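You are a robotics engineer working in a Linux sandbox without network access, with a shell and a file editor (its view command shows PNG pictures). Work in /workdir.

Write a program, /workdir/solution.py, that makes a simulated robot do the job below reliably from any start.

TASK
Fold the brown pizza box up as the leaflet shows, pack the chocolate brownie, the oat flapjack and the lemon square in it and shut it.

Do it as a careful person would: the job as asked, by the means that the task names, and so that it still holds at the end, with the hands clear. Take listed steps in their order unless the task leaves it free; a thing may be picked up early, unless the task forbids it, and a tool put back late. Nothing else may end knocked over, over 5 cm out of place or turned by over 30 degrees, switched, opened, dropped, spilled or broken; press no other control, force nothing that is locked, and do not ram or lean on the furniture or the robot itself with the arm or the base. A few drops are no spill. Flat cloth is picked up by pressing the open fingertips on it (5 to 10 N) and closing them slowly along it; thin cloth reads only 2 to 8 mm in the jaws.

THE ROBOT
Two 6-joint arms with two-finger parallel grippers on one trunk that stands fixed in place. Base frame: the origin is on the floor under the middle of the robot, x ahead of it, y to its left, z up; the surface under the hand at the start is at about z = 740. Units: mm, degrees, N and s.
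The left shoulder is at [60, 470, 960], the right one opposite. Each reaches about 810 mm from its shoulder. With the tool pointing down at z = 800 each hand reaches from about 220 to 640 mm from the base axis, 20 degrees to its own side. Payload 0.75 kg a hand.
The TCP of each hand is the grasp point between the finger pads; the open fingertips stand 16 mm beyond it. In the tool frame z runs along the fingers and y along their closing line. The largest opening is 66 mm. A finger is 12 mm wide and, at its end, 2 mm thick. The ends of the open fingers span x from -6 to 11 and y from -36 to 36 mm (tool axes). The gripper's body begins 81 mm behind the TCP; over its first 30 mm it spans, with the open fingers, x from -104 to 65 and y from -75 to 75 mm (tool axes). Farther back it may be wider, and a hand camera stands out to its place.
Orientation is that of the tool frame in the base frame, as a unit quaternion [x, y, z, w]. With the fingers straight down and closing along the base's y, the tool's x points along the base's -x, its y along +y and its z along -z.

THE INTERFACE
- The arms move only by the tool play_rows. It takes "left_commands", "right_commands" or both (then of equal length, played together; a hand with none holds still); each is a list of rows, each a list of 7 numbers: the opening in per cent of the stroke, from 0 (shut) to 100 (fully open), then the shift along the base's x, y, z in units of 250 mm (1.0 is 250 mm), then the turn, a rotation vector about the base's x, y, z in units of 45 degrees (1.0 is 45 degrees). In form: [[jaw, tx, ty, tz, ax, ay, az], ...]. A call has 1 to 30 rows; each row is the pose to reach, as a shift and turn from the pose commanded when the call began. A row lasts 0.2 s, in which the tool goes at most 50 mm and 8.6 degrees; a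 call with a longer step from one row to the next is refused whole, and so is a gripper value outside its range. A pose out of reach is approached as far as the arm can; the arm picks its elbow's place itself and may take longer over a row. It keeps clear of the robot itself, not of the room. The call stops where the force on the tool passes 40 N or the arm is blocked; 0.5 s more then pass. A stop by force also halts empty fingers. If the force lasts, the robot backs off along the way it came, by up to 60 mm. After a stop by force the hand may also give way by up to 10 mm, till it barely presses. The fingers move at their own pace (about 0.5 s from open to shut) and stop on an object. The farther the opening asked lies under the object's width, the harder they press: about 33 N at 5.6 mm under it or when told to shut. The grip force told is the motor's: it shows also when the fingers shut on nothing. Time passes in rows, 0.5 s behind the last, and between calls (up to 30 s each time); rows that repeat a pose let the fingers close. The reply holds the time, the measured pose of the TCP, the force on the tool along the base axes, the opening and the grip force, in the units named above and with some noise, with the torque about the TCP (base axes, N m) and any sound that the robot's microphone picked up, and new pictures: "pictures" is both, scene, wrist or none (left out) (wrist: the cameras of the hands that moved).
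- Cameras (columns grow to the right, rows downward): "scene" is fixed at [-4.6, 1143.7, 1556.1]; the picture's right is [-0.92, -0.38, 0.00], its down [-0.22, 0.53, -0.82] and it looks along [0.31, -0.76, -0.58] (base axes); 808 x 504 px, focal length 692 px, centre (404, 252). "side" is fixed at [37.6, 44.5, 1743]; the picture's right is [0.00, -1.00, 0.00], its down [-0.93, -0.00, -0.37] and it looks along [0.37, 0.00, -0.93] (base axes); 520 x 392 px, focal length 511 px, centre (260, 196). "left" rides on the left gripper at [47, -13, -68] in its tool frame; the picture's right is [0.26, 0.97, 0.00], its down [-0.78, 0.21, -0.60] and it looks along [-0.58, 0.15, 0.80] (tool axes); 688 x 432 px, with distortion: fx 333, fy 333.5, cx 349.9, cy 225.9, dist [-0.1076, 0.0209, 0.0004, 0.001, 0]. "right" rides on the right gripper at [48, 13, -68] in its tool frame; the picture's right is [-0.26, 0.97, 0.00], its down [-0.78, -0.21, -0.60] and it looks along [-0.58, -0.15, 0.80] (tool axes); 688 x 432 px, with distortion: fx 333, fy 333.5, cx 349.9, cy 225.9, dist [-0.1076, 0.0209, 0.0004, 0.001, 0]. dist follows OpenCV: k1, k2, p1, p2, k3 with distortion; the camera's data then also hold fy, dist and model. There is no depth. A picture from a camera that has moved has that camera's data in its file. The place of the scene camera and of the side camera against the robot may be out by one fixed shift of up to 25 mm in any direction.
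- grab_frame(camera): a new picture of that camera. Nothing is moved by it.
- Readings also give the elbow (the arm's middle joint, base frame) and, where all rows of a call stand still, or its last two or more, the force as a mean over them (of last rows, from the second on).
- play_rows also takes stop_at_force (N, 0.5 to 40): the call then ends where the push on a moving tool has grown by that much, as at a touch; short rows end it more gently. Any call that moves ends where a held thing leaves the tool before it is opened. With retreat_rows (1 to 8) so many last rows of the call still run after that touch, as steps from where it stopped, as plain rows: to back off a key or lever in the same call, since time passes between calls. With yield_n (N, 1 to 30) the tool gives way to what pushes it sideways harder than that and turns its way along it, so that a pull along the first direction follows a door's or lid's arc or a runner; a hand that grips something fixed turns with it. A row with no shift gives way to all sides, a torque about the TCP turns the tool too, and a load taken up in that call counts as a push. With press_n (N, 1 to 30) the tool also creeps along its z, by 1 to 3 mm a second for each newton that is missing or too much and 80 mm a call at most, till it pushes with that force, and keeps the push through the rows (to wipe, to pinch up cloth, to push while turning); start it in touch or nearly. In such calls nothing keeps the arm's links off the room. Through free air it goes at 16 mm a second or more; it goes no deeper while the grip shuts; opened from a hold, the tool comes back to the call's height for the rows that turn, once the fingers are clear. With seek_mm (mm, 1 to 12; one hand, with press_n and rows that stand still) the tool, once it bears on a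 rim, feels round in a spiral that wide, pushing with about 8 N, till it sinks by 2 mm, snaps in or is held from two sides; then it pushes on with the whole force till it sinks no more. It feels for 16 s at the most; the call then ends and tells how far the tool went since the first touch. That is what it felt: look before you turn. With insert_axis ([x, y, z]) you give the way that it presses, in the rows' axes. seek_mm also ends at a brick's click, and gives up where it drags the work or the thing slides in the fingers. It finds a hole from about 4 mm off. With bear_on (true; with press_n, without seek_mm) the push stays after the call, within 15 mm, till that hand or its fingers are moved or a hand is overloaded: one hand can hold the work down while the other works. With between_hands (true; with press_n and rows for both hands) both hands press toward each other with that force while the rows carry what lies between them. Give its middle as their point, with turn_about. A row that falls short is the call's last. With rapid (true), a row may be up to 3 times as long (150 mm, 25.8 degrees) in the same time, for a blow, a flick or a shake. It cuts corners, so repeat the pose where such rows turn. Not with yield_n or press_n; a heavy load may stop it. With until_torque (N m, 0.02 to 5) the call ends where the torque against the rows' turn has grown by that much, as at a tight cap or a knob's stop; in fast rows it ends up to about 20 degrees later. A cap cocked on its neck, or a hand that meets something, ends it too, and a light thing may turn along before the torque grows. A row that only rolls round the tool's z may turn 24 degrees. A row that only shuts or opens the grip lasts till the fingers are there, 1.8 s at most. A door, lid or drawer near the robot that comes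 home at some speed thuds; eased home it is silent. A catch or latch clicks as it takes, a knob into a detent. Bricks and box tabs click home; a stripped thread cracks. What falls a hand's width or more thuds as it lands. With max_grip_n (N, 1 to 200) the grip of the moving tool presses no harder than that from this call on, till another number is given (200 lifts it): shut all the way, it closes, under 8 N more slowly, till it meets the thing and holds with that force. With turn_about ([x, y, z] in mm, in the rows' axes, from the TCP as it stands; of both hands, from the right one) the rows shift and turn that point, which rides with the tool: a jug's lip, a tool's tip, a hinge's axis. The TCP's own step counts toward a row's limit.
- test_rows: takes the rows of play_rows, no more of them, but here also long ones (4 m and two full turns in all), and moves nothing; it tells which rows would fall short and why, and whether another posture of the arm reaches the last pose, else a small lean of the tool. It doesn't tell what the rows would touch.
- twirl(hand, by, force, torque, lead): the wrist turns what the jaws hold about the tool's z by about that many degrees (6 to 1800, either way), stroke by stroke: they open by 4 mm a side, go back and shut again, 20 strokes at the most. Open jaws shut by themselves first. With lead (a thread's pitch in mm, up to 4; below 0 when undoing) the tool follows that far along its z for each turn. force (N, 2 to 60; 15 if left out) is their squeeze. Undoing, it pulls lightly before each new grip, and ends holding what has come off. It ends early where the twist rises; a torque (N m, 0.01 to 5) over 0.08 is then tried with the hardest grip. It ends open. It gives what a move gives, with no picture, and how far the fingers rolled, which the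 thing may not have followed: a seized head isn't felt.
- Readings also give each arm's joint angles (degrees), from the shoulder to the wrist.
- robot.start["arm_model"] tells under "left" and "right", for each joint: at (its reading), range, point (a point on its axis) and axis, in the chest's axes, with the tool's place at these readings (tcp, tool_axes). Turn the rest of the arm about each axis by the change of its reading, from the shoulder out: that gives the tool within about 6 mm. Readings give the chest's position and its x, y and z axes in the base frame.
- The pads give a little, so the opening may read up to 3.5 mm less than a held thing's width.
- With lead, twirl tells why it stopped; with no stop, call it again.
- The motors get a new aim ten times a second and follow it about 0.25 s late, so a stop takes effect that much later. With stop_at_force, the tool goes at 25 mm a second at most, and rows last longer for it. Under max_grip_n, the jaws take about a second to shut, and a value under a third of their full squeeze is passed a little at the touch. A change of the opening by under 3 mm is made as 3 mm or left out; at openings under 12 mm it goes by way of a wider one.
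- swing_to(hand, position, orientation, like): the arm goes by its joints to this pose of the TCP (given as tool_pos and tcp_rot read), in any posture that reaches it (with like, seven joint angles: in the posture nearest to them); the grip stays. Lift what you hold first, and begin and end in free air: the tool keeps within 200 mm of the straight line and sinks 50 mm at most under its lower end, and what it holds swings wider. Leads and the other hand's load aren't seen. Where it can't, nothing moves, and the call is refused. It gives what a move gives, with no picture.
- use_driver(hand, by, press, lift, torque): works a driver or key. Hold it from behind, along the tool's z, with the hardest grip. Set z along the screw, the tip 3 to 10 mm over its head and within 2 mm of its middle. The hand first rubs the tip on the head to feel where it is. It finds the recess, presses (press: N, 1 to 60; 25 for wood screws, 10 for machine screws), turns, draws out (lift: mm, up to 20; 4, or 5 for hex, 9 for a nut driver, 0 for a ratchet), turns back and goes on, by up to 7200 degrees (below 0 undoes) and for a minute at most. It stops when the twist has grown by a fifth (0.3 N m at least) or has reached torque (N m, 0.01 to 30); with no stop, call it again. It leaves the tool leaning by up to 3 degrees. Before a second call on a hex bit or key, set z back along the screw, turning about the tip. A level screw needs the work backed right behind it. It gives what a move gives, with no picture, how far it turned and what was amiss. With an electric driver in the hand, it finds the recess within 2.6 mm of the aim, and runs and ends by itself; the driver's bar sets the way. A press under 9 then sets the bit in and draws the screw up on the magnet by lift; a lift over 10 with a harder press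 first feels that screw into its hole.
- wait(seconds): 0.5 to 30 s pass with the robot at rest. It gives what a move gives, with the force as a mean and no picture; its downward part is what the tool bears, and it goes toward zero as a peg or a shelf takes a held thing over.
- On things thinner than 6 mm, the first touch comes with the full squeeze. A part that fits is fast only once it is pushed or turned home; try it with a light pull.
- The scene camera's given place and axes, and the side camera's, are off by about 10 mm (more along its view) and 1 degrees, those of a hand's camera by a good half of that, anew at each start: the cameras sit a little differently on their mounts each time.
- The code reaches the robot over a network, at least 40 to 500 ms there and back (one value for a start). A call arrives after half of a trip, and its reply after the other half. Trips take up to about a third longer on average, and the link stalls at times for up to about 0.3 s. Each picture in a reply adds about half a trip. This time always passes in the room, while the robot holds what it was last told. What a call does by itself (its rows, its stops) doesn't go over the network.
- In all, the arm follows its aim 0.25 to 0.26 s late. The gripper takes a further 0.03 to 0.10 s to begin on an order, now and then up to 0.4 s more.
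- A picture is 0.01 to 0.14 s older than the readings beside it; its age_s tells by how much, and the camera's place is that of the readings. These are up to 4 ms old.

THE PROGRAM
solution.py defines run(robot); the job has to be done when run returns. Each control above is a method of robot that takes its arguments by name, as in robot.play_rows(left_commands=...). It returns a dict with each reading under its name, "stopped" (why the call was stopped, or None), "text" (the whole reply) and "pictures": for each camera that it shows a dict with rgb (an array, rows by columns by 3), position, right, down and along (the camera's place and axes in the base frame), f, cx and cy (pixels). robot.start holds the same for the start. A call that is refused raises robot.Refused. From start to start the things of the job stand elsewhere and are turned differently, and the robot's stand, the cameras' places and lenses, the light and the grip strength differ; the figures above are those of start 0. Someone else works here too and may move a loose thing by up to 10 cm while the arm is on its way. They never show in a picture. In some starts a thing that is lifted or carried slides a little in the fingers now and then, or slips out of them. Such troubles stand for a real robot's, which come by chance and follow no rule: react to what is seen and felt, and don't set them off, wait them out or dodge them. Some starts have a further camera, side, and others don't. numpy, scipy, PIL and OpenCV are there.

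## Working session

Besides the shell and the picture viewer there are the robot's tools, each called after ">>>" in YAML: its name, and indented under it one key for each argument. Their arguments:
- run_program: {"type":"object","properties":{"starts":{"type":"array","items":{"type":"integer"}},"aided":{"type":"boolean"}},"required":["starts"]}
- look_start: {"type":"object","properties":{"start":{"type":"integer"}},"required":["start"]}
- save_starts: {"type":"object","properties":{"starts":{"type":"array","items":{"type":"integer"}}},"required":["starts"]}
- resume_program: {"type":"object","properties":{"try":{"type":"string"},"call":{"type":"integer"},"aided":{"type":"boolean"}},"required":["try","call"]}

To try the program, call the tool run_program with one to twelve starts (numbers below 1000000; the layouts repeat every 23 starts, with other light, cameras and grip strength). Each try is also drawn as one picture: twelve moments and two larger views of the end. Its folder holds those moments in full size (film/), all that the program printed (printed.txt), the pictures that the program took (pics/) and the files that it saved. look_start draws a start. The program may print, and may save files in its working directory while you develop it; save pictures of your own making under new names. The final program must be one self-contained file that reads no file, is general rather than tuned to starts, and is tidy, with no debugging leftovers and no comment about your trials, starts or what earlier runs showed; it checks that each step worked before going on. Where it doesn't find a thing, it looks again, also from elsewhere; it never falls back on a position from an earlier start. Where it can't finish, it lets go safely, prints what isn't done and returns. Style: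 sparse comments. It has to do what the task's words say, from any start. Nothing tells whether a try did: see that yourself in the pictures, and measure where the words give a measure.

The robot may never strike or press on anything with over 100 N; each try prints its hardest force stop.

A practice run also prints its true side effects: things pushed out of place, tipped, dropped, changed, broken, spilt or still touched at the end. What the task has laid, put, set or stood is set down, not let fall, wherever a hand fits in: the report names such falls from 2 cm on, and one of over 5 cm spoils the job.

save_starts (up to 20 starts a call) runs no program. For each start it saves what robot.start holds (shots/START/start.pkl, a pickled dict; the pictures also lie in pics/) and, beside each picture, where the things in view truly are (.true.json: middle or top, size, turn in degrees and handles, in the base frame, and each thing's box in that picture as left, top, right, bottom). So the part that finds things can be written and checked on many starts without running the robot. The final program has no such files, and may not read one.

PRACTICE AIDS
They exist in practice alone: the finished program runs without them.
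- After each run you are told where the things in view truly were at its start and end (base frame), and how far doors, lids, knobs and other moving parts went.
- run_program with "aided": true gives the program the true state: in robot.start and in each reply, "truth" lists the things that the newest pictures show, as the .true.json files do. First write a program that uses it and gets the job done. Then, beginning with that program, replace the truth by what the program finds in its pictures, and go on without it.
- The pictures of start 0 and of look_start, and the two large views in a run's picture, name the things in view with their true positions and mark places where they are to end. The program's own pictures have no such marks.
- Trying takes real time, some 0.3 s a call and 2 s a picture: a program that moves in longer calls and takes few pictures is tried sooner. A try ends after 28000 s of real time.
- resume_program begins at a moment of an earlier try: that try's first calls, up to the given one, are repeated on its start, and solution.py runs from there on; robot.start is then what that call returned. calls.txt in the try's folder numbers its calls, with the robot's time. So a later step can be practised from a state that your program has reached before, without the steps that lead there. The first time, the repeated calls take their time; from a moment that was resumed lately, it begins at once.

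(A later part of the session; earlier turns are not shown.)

View /workdir/tmp/ends.png

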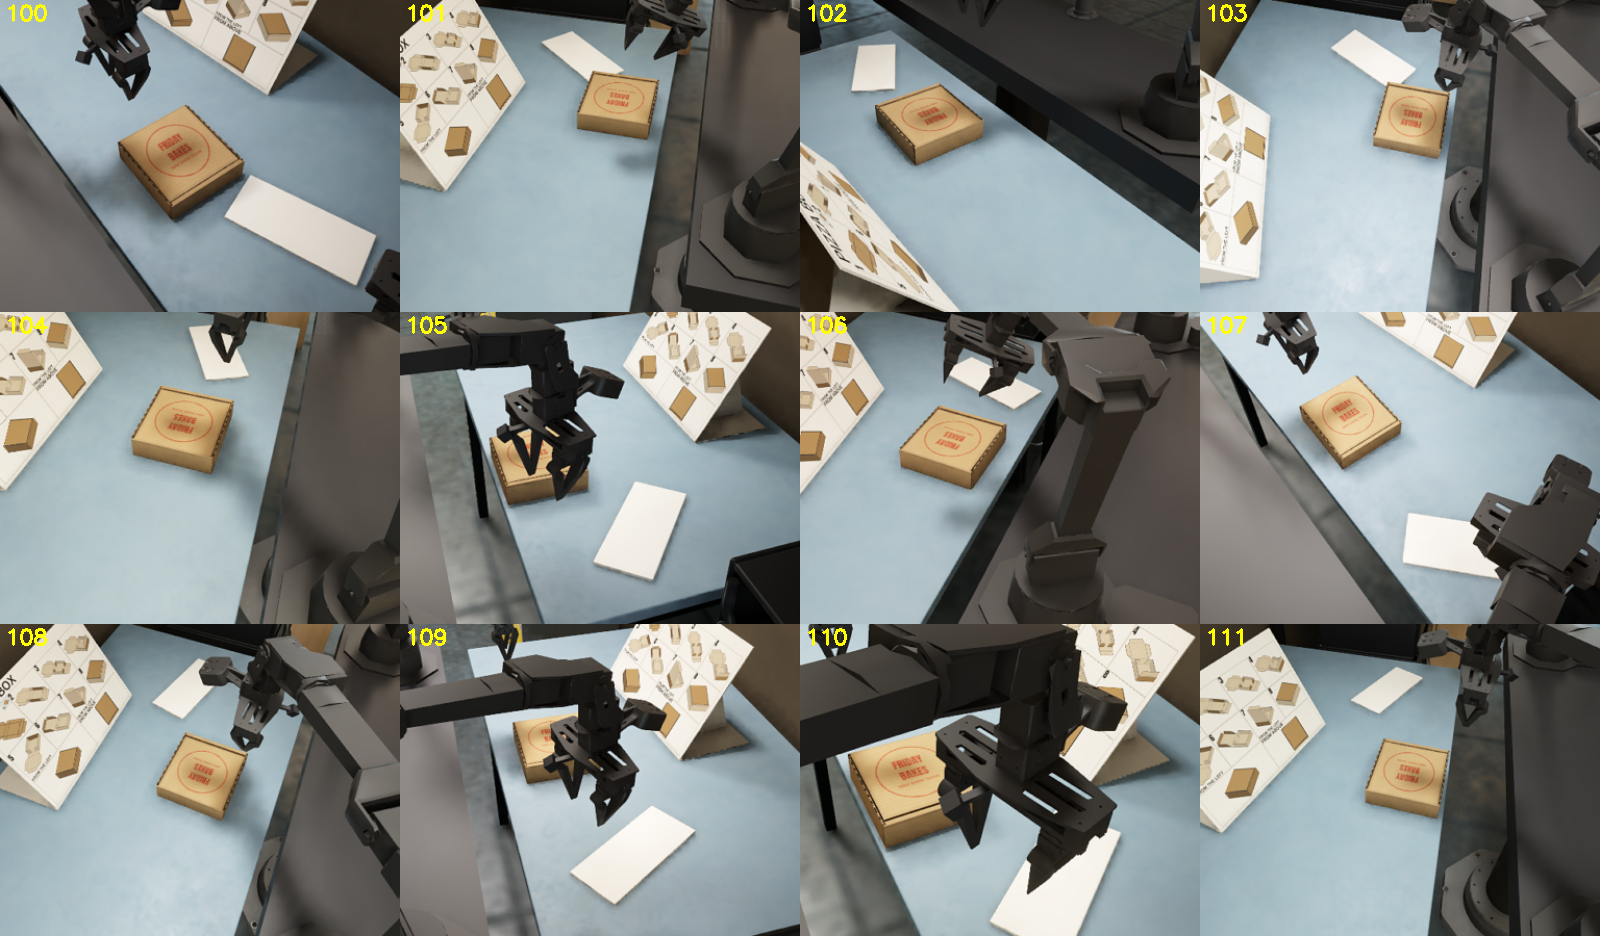

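>>> run_program:
  starts: [112,113,114,115,116,117]

```text
start 112: the program ran to its end; ended at 1930 s after 763 calls; force stops 0; side effects: none; picture: runs/113_start112/film.png
truly, at the start (base frame, mm): brown pizza box middle [355.0, 76.0, 741.0], turned -19.0 degrees; chocolate brownie middle [536.0, -206.0, 758.0], turned 89.0 degrees; brown pizza box inside top [356.0, 77.0, 743.0], turned -19.0 degrees; oat flapjack middle [456.0, -197.0, 757.0], turned 79.0 degrees; lemon square middle [377.0, -187.0, 757.0], turned 86.0 degrees; brown pizza box left side middle [253.0, 112.0, 741.0], turned to 0.0 degrees (shut 90.0, open 0.0); brown pizza box back wall middle [393.0, 183.0, 741.0], turned to -0.0 degrees (shut 90.0, open 0.0); brown pizza box front wall middle [318.0, -31.0, 741.0], turned to -0.0 degrees (shut 90.0, open 0.0); brown pizza box right side middle [457.0, 40.0, 741.0], turned to 0.0 degrees (shut 90.0, open 0.0); brown pizza box wall top middle [309.0, -57.0, 741.0], turned to -0.0 degrees (shut 90.0, open 0.0); brown pizza box left back ear middle [291.0, 218.0, 741.0], turned to 0.0 degrees (shut 90.0, open 0.0); brown pizza box left front ear middle [215.0, 3.0, 741.0], turned to -0.0 degrees (shut 90.0, open 0.0); brown pizza box right back ear middle [495.0, 146.0, 741.0], turned to 0.0 degrees (shut 90.0, open 0.0); brown pizza box right front ear middle [419.0, -68.0, 741.0], turned to -0.0 degrees (shut 90.0, open 0.0); brown pizza box inner wall middle [300.0, -82.0, 741.0], turned to 0.0 degrees (shut 90.0, open 0.0); brown pizza box lid middle [429.0, 285.0, 741.0], turned to 0.0 degrees (shut 90.0, open 0.0)
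truly, at the end (base frame, mm): brown pizza box middle [399.0, 109.0, 741.0], turned 0.0 degrees; chocolate brownie middle [437.0, 93.0, 753.0], turned 97.0 degrees; brown pizza box inside top [399.0, 110.0, 743.0], turned 0.0 degrees; oat flapjack middle [362.0, 81.0, 752.0], turned 102.0 degrees; lemon square middle [398.0, 149.0, 752.0], turned 88.0 degrees; brown pizza box lid middle [399.0, 114.0, 788.0], turned to 92.0 degrees (shut 90.0, open 0.0); brown pizza box left lid wing middle [321.0, 111.0, 769.0], turned to 94.4 degrees (shut 90.0, open 0.0); brown pizza box left side middle [314.0, 108.0, 766.0], turned to 89.3 degrees (shut 90.0, open 0.0); brown pizza box left back ear middle [341.0, 194.0, 766.0], turned to 89.5 degrees (shut 90.0, open 0.0); brown pizza box back wall middle [398.0, 198.0, 766.0], turned to 89.0 degrees (shut 90.0, open 0.0); brown pizza box wall top middle [399.0, 23.0, 789.0], turned to 90.9 degrees (shut 90.0, open 0.0); brown pizza box left front ear middle [344.0, 23.0, 766.0], turned to 89.6 degrees (shut 90.0, open 0.0); brown pizza box lid flap middle [399.0, 30.0, 767.0], turned to 88.0 degrees (shut 90.0, open 0.0); brown pizza box inner wall middle [399.0, 26.0, 766.0], turned to 88.3 degrees (shut 90.0, open 0.0); brown pizza box front wall middle [399.0, 19.0, 766.0], turned to 89.4 degrees (shut 90.0, open 0.0); brown pizza box right back ear middle [456.0, 195.0, 766.0], turned to 89.5 degrees (shut 90.0, open 0.0)
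truly, parts that move: brown pizza box left side turns from 90 (shut) to 0 (open) degrees: 0 at the start, 0 to 145.9 on the way, 89.3 at the end; brown pizza box back wall turns from 90 (shut) to 0 (open) degrees: -0 at the start, -0.5 to 90.5 on the way, 89 at the end; brown pizza box front wall turns from 90 (shut) to 0 (open) degrees: -0 at the start, -1.3 to 90.5 on the way, 89.4 at the end; brown pizza box right side turns from 90 (shut) to 0 (open) degrees: 0 at the start, 0 to 141.4 on the way, 89.3 at the end; brown pizza box wall top turns from 90 (shut) to 0 (open) degrees: -0 at the start, -0.3 to 99.3 on the way, 90.9 at the end; brown pizza box left back ear turns from 90 (shut) to 0 (open) degrees: 0 at the start, -23.2 to 155.4 on the way, 89.5 at the end; brown pizza box left front ear turns from 90 (shut) to 0 (open) degrees: -0 at the start, -22.8 to 155.5 on the way, 89.6 at the end; brown pizza box right back ear turns from 90 (shut) to 0 (open) degrees: 0 at the start, -11.2 to 155.6 on the way, 89.5 at the end
The box is folded, packed and shut.

start 113: the program ran to its end; ended at 2290 s after 899 calls; force stops 2, the hardest at 40 N; side effects: none; picture: runs/113_start113/film.png
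truly, at the start (base frame, mm): brown pizza box middle [489.0, 234.0, 741.0], turned -3.0 degrees; chocolate brownie middle [441.0, -72.0, 758.0], turned -152.0 degrees; brown pizza box inside top [490.0, 236.0, 743.0], turned -3.0 degrees; oat flapjack middle [471.0, -146.0, 757.0], turned -162.0 degrees; lemon square middle [501.0, -220.0, 757.0], turned -155.0 degrees; brown pizza box left side middle [381.0, 239.0, 741.0], turned to 0.0 degrees (shut 90.0, open 0.0); brown pizza box left back ear middle [387.0, 352.0, 741.0], turned to 0.0 degrees (shut 90.0, open 0.0); white serving board middle [471.0, -146.0, 744.0], turned -158.0 degrees; brown pizza box back wall middle [495.0, 347.0, 741.0], turned to -0.0 degrees (shut 90.0, open 0.0); brown pizza box left front ear middle [376.0, 124.0, 741.0], turned to -0.0 degrees (shut 90.0, open 0.0); brown pizza box front wall middle [484.0, 121.0, 741.0], turned to -0.0 degrees (shut 90.0, open 0.0); brown pizza box right side middle [597.0, 229.0, 741.0], turned to 0.0 degrees (shut 90.0, open 0.0); brown pizza box wall top middle [483.0, 93.0, 741.0], turned to -0.0 degrees (shut 90.0, open 0.0); brown pizza box inner wall middle [481.0, 66.0, 741.0], turned to 0.0 degrees (shut 90.0, open 0.0); brown pizza box right back ear middle [603.0, 341.0, 741.0], turned to 0.0 degrees (shut 90.0, open 0.0); brown pizza box left lid wing middle [402.0, 463.0, 741.0], turned to 0.0 degrees (shut 90.0, open 0.0)
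truly, at the end (base frame, mm): brown pizza box middle [393.0, 105.0, 741.0], turned 0.0 degrees; chocolate brownie middle [431.0, 69.0, 753.0], turned -93.0 degrees; brown pizza box inside top [393.0, 107.0, 743.0], turned 0.0 degrees; oat flapjack middle [390.0, 143.0, 752.0], turned -118.0 degrees; lemon square middle [354.0, 71.0, 752.0], turned -178.0 degrees; brown pizza box lid middle [393.0, 112.0, 789.0], turned to 92.9 degrees (shut 90.0, open 0.0); brown pizza box left lid wing middle [314.0, 109.0, 770.0], turned to 92.6 degrees (shut 90.0, open 0.0); brown pizza box left side middle [309.0, 105.0, 766.0], turned to 89.7 degrees (shut 90.0, open 0.0); brown pizza box left back ear middle [336.0, 191.0, 766.0], turned to 89.8 degrees (shut 90.0, open 0.0); brown pizza box back wall middle [393.0, 196.0, 766.0], turned to 87.4 degrees (shut 90.0, open 0.0); brown pizza box wall top middle [393.0, 19.0, 790.0], turned to 90.5 degrees (shut 90.0, open 0.0); brown pizza box left front ear middle [338.0, 20.0, 766.0], turned to 89.6 degrees (shut 90.0, open 0.0); brown pizza box lid flap middle [393.0, 28.0, 769.0], turned to 86.7 degrees (shut 90.0, open 0.0); brown pizza box inner wall middle [393.0, 23.0, 766.0], turned to 88.6 degrees (shut 90.0, open 0.0); brown pizza box right back ear middle [450.0, 191.0, 766.0], turned to 89.4 degrees (shut 90.0, open 0.0); brown pizza box front wall middle [393.0, 16.0, 766.0], turned to 89.4 degrees (shut 90.0, open 0.0)
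truly, parts that move: brown pizza box left side turns from 90 (shut) to 0 (open) degrees: 0 at the start, 0 to 144.2 on the way, 89.7 at the end; brown pizza box left back ear turns from 90 (shut) to 0 (open) degrees: 0 at the start, -18.6 to 155.6 on the way, 89.8 at the end; brown pizza box back wall turns from 90 (shut) to 0 (open) degrees: -0 at the start, -0.8 to 90.5 on the way, 87.4 at the end; brown pizza box left front ear turns from 90 (shut) to 0 (open) degrees: -0 at the start, -18.2 to 155.7 on the way, 89.6 at the end; brown pizza box front wall turns from 90 (shut) to 0 (open) degrees: -0 at the start, -2 to 90.4 on the way, 89.4 at the end; brown pizza box right side turns from 90 (shut) to 0 (open) degrees: 0 at the start, 0 to 141.6 on the way, 89.3 at the end; brown pizza box wall top turns from 90 (shut) to 0 (open) degrees: -0 at the start, -0.3 to 97.4 on the way, 90.5 at the end; brown pizza box inner wall turns from 90 (shut) to 0 (open) degrees: 0 at the start, -0.4 to 108 on the way, 88.6 at the end
The box is folded, packed and shut.

start 114: the program ran to its end; ended at 1976 s after 782 calls; force stops 0; side effects: none; picture: runs/113_start114/film.png
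truly, at the start (base frame, mm): brown pizza box middle [308.0, 284.0, 741.0], turned 18.0 degrees; chocolate brownie middle [436.0, -184.0, 758.0], turned 46.0 degrees; brown pizza box inside top [308.0, 286.0, 743.0], turned 18.0 degrees; oat flapjack middle [385.0, -123.0, 757.0], turned 36.0 degrees; lemon square middle [333.0, -62.0, 757.0], turned 43.0 degrees; white serving board middle [385.0, -123.0, 744.0], turned 40.0 degrees; brown pizza box right side middle [411.0, 317.0, 741.0], turned to 0.0 degrees (shut 90.0, open 0.0); brown pizza box left front ear middle [241.0, 141.0, 741.0], turned to -0.0 degrees (shut 90.0, open 0.0); brown pizza box inner wall middle [360.0, 125.0, 741.0], turned to 0.0 degrees (shut 90.0, open 0.0); brown pizza box right front ear middle [446.0, 208.0, 741.0], turned to -0.0 degrees (shut 90.0, open 0.0); brown pizza box wall top middle [351.0, 150.0, 741.0], turned to -0.0 degrees (shut 90.0, open 0.0); leaflet middle [671.0, 322.0, 873.0], turned -76.0 degrees; brown pizza box front wall middle [343.0, 176.0, 741.0], turned to -0.0 degrees (shut 90.0, open 0.0); brown pizza box right back ear middle [376.0, 424.0, 741.0], turned to 0.0 degrees (shut 90.0, open 0.0); brown pizza box back wall middle [273.0, 392.0, 741.0], turned to -0.0 degrees (shut 90.0, open 0.0); brown pizza box left side middle [205.0, 251.0, 741.0], turned to 0.0 degrees (shut 90.0, open 0.0)
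truly, at the end (base frame, mm): brown pizza box middle [367.0, 104.0, 741.0], turned 0.0 degrees; chocolate brownie middle [325.0, 88.0, 753.0], turned 179.0 degrees; brown pizza box inside top [367.0, 106.0, 743.0], turned 0.0 degrees; oat flapjack middle [399.0, 75.0, 752.0], turned 78.0 degrees; lemon square middle [367.0, 146.0, 752.0], turned -45.0 degrees; brown pizza box lid middle [367.0, 111.0, 790.0], turned to 92.3 degrees (shut 90.0, open 0.0); brown pizza box left lid wing middle [288.0, 107.0, 771.0], turned to 92.0 degrees (shut 90.0, open 0.0); brown pizza box left back ear middle [309.0, 190.0, 766.0], turned to 89.6 degrees (shut 90.0, open 0.0); brown pizza box left side middle [282.0, 104.0, 766.0], turned to 89.3 degrees (shut 90.0, open 0.0); brown pizza box back wall middle [366.0, 194.0, 766.0], turned to 87.4 degrees (shut 90.0, open 0.0); brown pizza box wall top middle [367.0, 18.0, 789.0], turned to 90.6 degrees (shut 90.0, open 0.0); brown pizza box lid flap middle [367.0, 26.0, 771.0], turned to 87.2 degrees (shut 90.0, open 0.0); brown pizza box left front ear middle [312.0, 18.0, 766.0], turned to 89.6 degrees (shut 90.0, open 0.0); brown pizza box right back ear middle [423.0, 190.0, 766.0], turned to 89.5 degrees (shut 90.0, open 0.0); brown pizza box right lid wing middle [445.0, 108.0, 771.0], turned to 92.8 degrees (shut 90.0, open 0.0); brown pizza box inner wall middle [367.0, 22.0, 766.0], turned to 88.5 degrees (shut 90.0, open 0.0)
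truly, parts that move: brown pizza box right side turns from 90 (shut) to 0 (open) degrees: 0 at the start, 0 to 142.4 on the way, 89.3 at the end; brown pizza box left front ear turns from 90 (shut) to 0 (open) degrees: -0 at the start, -30.3 to 155.5 on the way, 89.6 at the end; brown pizza box inner wall turns from 90 (shut) to 0 (open) degrees: 0 at the start, 0 to 108.9 on the way, 88.5 at the end; brown pizza box right front ear turns from 90 (shut) to 0 (open) degrees: -0 at the start, -13.1 to 154.3 on the way, 89.6 at the end; brown pizza box wall top turns from 90 (shut) to 0 (open) degrees: -0 at the start, -0.3 to 97.2 on the way, 90.6 at the end; brown pizza box front wall turns from 90 (shut) to 0 (open) degrees: -0 at the start, -1 to 90.5 on the way, 89.4 at the end; brown pizza box right back ear turns from 90 (shut) to 0 (open) degrees: 0 at the start, -13.3 to 154.8 on the way, 89.5 at the end; brown pizza box back wall turns from 90 (shut) to 0 (open) degrees: -0 at the start, -0.5 to 90.5 on the way, 87.4 at the end
The box is folded, packed and shut.

start 115: the program ran to its end; ended at 1976 s after 789 calls; force stops 0; side effects: none; picture: runs/113_start115/film.png
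truly, at the start (base frame, mm): brown pizza box middle [359.0, 222.0, 741.0], turned -12.0 degrees; chocolate brownie middle [361.0, -261.0, 758.0], turned -26.0 degrees; brown pizza box inside top [359.0, 224.0, 743.0], turned -12.0 degrees; oat flapjack middle [403.0, -193.0, 757.0], turned -36.0 degrees; lemon square middle [445.0, -125.0, 757.0], turned -29.0 degrees; brown pizza box wall top middle [329.0, 85.0, 741.0], turned to -0.0 degrees (shut 90.0, open 0.0); brown pizza box front wall middle [335.0, 112.0, 741.0], turned to -0.0 degrees (shut 90.0, open 0.0); brown pizza box inner wall middle [323.0, 59.0, 741.0], turned to 0.0 degrees (shut 90.0, open 0.0); brown pizza box right front ear middle [440.0, 87.0, 741.0], turned to -0.0 degrees (shut 90.0, open 0.0); brown pizza box left front ear middle [229.0, 133.0, 741.0], turned to -0.0 degrees (shut 90.0, open 0.0); brown pizza box right side middle [464.0, 200.0, 741.0], turned to 0.0 degrees (shut 90.0, open 0.0); brown pizza box left side middle [253.0, 245.0, 741.0], turned to 0.0 degrees (shut 90.0, open 0.0); white serving board middle [403.0, -193.0, 744.0], turned -32.0 degrees; brown pizza box back wall middle [382.0, 333.0, 741.0], turned to -0.0 degrees (shut 90.0, open 0.0); brown pizza box right back ear middle [488.0, 310.0, 741.0], turned to 0.0 degrees (shut 90.0, open 0.0); brown pizza box left back ear middle [277.0, 355.0, 741.0], turned to 0.0 degrees (shut 90.0, open 0.0)
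truly, at the end (base frame, mm): brown pizza box middle [371.0, 40.0, 741.0], turned 0.0 degrees; chocolate brownie middle [332.0, 23.0, 753.0], turned -89.0 degrees; brown pizza box inside top [371.0, 41.0, 743.0], turned 0.0 degrees; oat flapjack middle [401.0, 11.0, 752.0], turned -65.0 degrees; lemon square middle [369.0, 81.0, 752.0], turned 35.0 degrees; brown pizza box lid middle [371.0, 47.0, 789.0], turned to 92.9 degrees (shut 90.0, open 0.0); brown pizza box left lid wing middle [292.0, 43.0, 770.0], turned to 93.0 degrees (shut 90.0, open 0.0); brown pizza box left back ear middle [313.0, 125.0, 766.0], turned to 89.5 degrees (shut 90.0, open 0.0); brown pizza box left side middle [286.0, 39.0, 766.0], turned to 89.3 degrees (shut 90.0, open 0.0); brown pizza box back wall middle [370.0, 130.0, 766.0], turned to 87.4 degrees (shut 90.0, open 0.0); brown pizza box wall top middle [371.0, -46.0, 789.0], turned to 91.1 degrees (shut 90.0, open 0.0); brown pizza box right back ear middle [427.0, 126.0, 766.0], turned to 89.4 degrees (shut 90.0, open 0.0); brown pizza box lid flap middle [371.0, -38.0, 769.0], turned to 86.7 degrees (shut 90.0, open 0.0); brown pizza box left front ear middle [316.0, -47.0, 766.0], turned to 89.6 degrees (shut 90.0, open 0.0); brown pizza box right lid wing middle [448.0, 44.0, 770.0], turned to 95.0 degrees (shut 90.0, open 0.0); brown pizza box inner wall middle [371.0, -43.0, 766.0], turned to 88.0 degrees (shut 90.0, open 0.0)
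truly, parts that move: brown pizza box wall top turns from 90 (shut) to 0 (open) degrees: -0 at the start, -0.3 to 100.5 on the way, 91.1 at the end; brown pizza box front wall turns from 90 (shut) to 0 (open) degrees: -0 at the start, -1.5 to 90.6 on the way, 89.4 at the end; brown pizza box inner wall turns from 90 (shut) to 0 (open) degrees: 0 at the start, -0.6 to 109 on the way, 88 at the end; brown pizza box right front ear turns from 90 (shut) to 0 (open) degrees: -0 at the start, -7.3 to 154.5 on the way, 89.6 at the end; brown pizza box left front ear turns from 90 (shut) to 0 (open) degrees: -0 at the start, -30 to 156 on the way, 89.6 at the end; brown pizza box right side turns from 90 (shut) to 0 (open) degrees: 0 at the start, 0 to 139.6 on the way, 89.3 at the end; brown pizza box left side turns from 90 (shut) to 0 (open) degrees: 0 at the start, 0 to 148.6 on the way, 89.3 at the end; brown pizza box back wall turns from 90 (shut) to 0 (open) degrees: -0 at the start, -0.4 to 90.5 on the way, 87.4 at the end
The box is folded, packed and shut.

start 116: the program ran to its end; ended at 2055 s after 761 calls; force stops 0; side effects: none; picture: runs/113_start116/film.png
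truly, at the start (base frame, mm): brown pizza box middle [517.0, 308.0, 741.0], turned -8.0 degrees; chocolate brownie middle [443.0, -53.0, 758.0], turned -121.0 degrees; brown pizza box inside top [517.0, 309.0, 743.0], turned -8.0 degrees; oat flapjack middle [507.0, -101.0, 757.0], turned -131.0 degrees; lemon square middle [571.0, -149.0, 757.0], turned -124.0 degrees; brown pizza box left side middle [410.0, 323.0, 741.0], turned to 0.0 degrees (shut 90.0, open 0.0); brown pizza box left front ear middle [393.0, 210.0, 741.0], turned to -0.0 degrees (shut 90.0, open 0.0); brown pizza box front wall middle [500.0, 195.0, 741.0], turned to -0.0 degrees (shut 90.0, open 0.0); brown pizza box left back ear middle [426.0, 435.0, 741.0], turned to 0.0 degrees (shut 90.0, open 0.0); brown pizza box wall top middle [496.0, 168.0, 741.0], turned to -0.0 degrees (shut 90.0, open 0.0); brown pizza box back wall middle [533.0, 420.0, 741.0], turned to -0.0 degrees (shut 90.0, open 0.0); brown pizza box inner wall middle [492.0, 142.0, 741.0], turned to 0.0 degrees (shut 90.0, open 0.0); white serving board middle [507.0, -101.0, 744.0], turned -127.0 degrees; brown pizza box right side middle [624.0, 292.0, 741.0], turned to 0.0 degrees (shut 90.0, open 0.0); brown pizza box right front ear middle [607.0, 178.0, 741.0], turned to -0.0 degrees (shut 90.0, open 0.0); brown pizza box left lid wing middle [452.0, 544.0, 741.0], turned to 0.0 degrees (shut 90.0, open 0.0)
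truly, at the end (base frame, mm): brown pizza box middle [413.0, 119.0, 741.0], turned 1.0 degrees; chocolate brownie middle [431.0, 166.0, 753.0], turned -43.0 degrees; brown pizza box inside top [413.0, 121.0, 743.0], turned 1.0 degrees; oat flapjack middle [379.0, 107.0, 752.0], turned -90.0 degrees; lemon square middle [451.0, 88.0, 752.0], turned -97.0 degrees; brown pizza box left lid wing middle [336.0, 121.0, 769.0], turned to 96.4 degrees (shut 90.0, open 0.0); brown pizza box left side middle [329.0, 118.0, 766.0], turned to 89.3 degrees (shut 90.0, open 0.0); brown pizza box lid middle [413.0, 125.0, 788.0], turned to 91.8 degrees (shut 90.0, open 0.0); brown pizza box left back ear middle [355.0, 204.0, 766.0], turned to 90.5 degrees (shut 90.0, open 0.0); brown pizza box wall top middle [414.0, 33.0, 790.0], turned to 90.6 degrees (shut 90.0, open 0.0); brown pizza box back wall middle [412.0, 209.0, 766.0], turned to 89.4 degrees (shut 90.0, open 0.0); brown pizza box left front ear middle [359.0, 33.0, 766.0], turned to 89.6 degrees (shut 90.0, open 0.0); brown pizza box lid flap middle [414.0, 41.0, 766.0], turned to 88.3 degrees (shut 90.0, open 0.0); brown pizza box inner wall middle [414.0, 37.0, 766.0], turned to 88.6 degrees (shut 90.0, open 0.0); brown pizza box front wall middle [414.0, 30.0, 766.0], turned to 89.4 degrees (shut 90.0, open 0.0); brown pizza box right back ear middle [470.0, 206.0, 766.0], turned to 89.5 degrees (shut 90.0, open 0.0)
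truly, parts that move: brown pizza box left side turns from 90 (shut) to 0 (open) degrees: 0 at the start, 0 to 146.4 on the way, 89.3 at the end; brown pizza box left front ear turns from 90 (shut) to 0 (open) degrees: -0 at the start, -24 to 155.4 on the way, 89.6 at the end; brown pizza box front wall turns from 90 (shut) to 0 (open) degrees: -0 at the start, -3.2 to 90.4 on the way, 89.4 at the end; brown pizza box left back ear turns from 90 (shut) to 0 (open) degrees: 0 at the start, -24.5 to 156.3 on the way, 90.5 at the end; brown pizza box wall top turns from 90 (shut) to 0 (open) degrees: -0 at the start, -0.3 to 99.9 on the way, 90.6 at the end; brown pizza box back wall turns from 90 (shut) to 0 (open) degrees: -0 at the start, -0.5 to 90.5 on the way, 89.4 at the end; brown pizza box inner wall turns from 90 (shut) to 0 (open) degrees: 0 at the start, -0.1 to 108 on the way, 88.6 at the end; brown pizza box right side turns from 90 (shut) to 0 (open) degrees: 0 at the start, 0 to 142.8 on the way, 89.3 at the end
The box is folded, packed and shut.

start 117: the program ran to its end; ended at 2077 s after 717 calls; force stops 0; side effects: none; picture: runs/113_start117/film.png
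truly, at the start (base frame, mm): brown pizza box middle [450.0, 213.0, 741.0], turned -1.0 degrees; chocolate brownie middle [446.0, -92.0, 758.0], turned -124.0 degrees; brown pizza box inside top [450.0, 215.0, 743.0], turned -1.0 degrees; oat flapjack middle [507.0, -143.0, 757.0], turned -134.0 degrees; lemon square middle [569.0, -194.0, 757.0], turned -127.0 degrees; brown pizza box left side middle [342.0, 216.0, 741.0], turned to 0.0 degrees (shut 90.0, open 0.0); brown pizza box left front ear middle [339.0, 101.0, 741.0], turned to -0.0 degrees (shut 90.0, open 0.0); brown pizza box front wall middle [447.0, 100.0, 741.0], turned to -0.0 degrees (shut 90.0, open 0.0); brown pizza box wall top middle [447.0, 73.0, 741.0], turned to -0.0 degrees (shut 90.0, open 0.0); brown pizza box inner wall middle [446.0, 46.0, 741.0], turned to 0.0 degrees (shut 90.0, open 0.0); brown pizza box left back ear middle [345.0, 328.0, 741.0], turned to 0.0 degrees (shut 90.0, open 0.0); brown pizza box back wall middle [452.0, 326.0, 741.0], turned to -0.0 degrees (shut 90.0, open 0.0); brown pizza box right side middle [558.0, 211.0, 741.0], turned to 0.0 degrees (shut 90.0, open 0.0); brown pizza box right front ear middle [555.0, 96.0, 741.0], turned to -0.0 degrees (shut 90.0, open 0.0); brown pizza box right back ear middle [560.0, 323.0, 741.0], turned to 0.0 degrees (shut 90.0, open 0.0); brown pizza box left lid wing middle [357.0, 440.0, 741.0], turned to 0.0 degrees (shut 90.0, open 0.0)
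truly, at the end (base frame, mm): brown pizza box middle [369.0, 76.0, 741.0], turned 0.0 degrees; chocolate brownie middle [408.0, 40.0, 753.0], turned -172.0 degrees; brown pizza box inside top [369.0, 78.0, 743.0], turned 0.0 degrees; oat flapjack middle [366.0, 113.0, 752.0], turned -122.0 degrees; lemon square middle [332.0, 40.0, 752.0], turned 178.0 degrees; brown pizza box lid middle [369.0, 83.0, 789.0], turned to 92.9 degrees (shut 90.0, open 0.0); brown pizza box left lid wing middle [290.0, 80.0, 770.0], turned to 93.4 degrees (shut 90.0, open 0.0); brown pizza box left back ear middle [311.0, 162.0, 766.0], turned to 90.2 degrees (shut 90.0, open 0.0); brown pizza box left side middle [284.0, 76.0, 766.0], turned to 89.4 degrees (shut 90.0, open 0.0); brown pizza box back wall middle [369.0, 166.0, 766.0], turned to 87.7 degrees (shut 90.0, open 0.0); brown pizza box wall top middle [369.0, -10.0, 790.0], turned to 90.4 degrees (shut 90.0, open 0.0); brown pizza box right back ear middle [426.0, 162.0, 766.0], turned to 89.4 degrees (shut 90.0, open 0.0); brown pizza box left front ear middle [314.0, -10.0, 766.0], turned to 89.6 degrees (shut 90.0, open 0.0); brown pizza box lid flap middle [369.0, -2.0, 768.0], turned to 86.8 degrees (shut 90.0, open 0.0); brown pizza box right lid wing middle [446.0, 80.0, 770.0], turned to 97.9 degrees (shut 90.0, open 0.0); brown pizza box inner wall middle [369.0, -6.0, 766.0], turned to 88.7 degrees (shut 90.0, open 0.0)
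truly, parts that move: brown pizza box left side turns from 90 (shut) to 0 (open) degrees: 0 at the start, 0 to 146.2 on the way, 89.4 at the end; brown pizza box left front ear turns from 90 (shut) to 0 (open) degrees: -0 at the start, -23.5 to 155.5 on the way, 89.6 at the end; brown pizza box front wall turns from 90 (shut) to 0 (open) degrees: -0 at the start, -2.3 to 90.4 on the way, 89.4 at the end; brown pizza box wall top turns from 90 (shut) to 0 (open) degrees: -0 at the start, -0.3 to 96.8 on the way, 90.4 at the end; brown pizza box inner wall turns from 90 (shut) to 0 (open) degrees: 0 at the start, 0 to 108.4 on the way, 88.7 at the end; brown pizza box left back ear turns from 90 (shut) to 0 (open) degrees: 0 at the start, -23.9 to 155.7 on the way, 90.2 at the end; brown pizza box back wall turns from 90 (shut) to 0 (open) degrees: -0 at the start, -0.8 to 90.5 on the way, 87.7 at the end; brown pizza box right side turns from 90 (shut) to 0 (open) degrees: 0 at the start, 0 to 144.4 on the way, 89.3 at the end
The box is folded, packed and shut.
```

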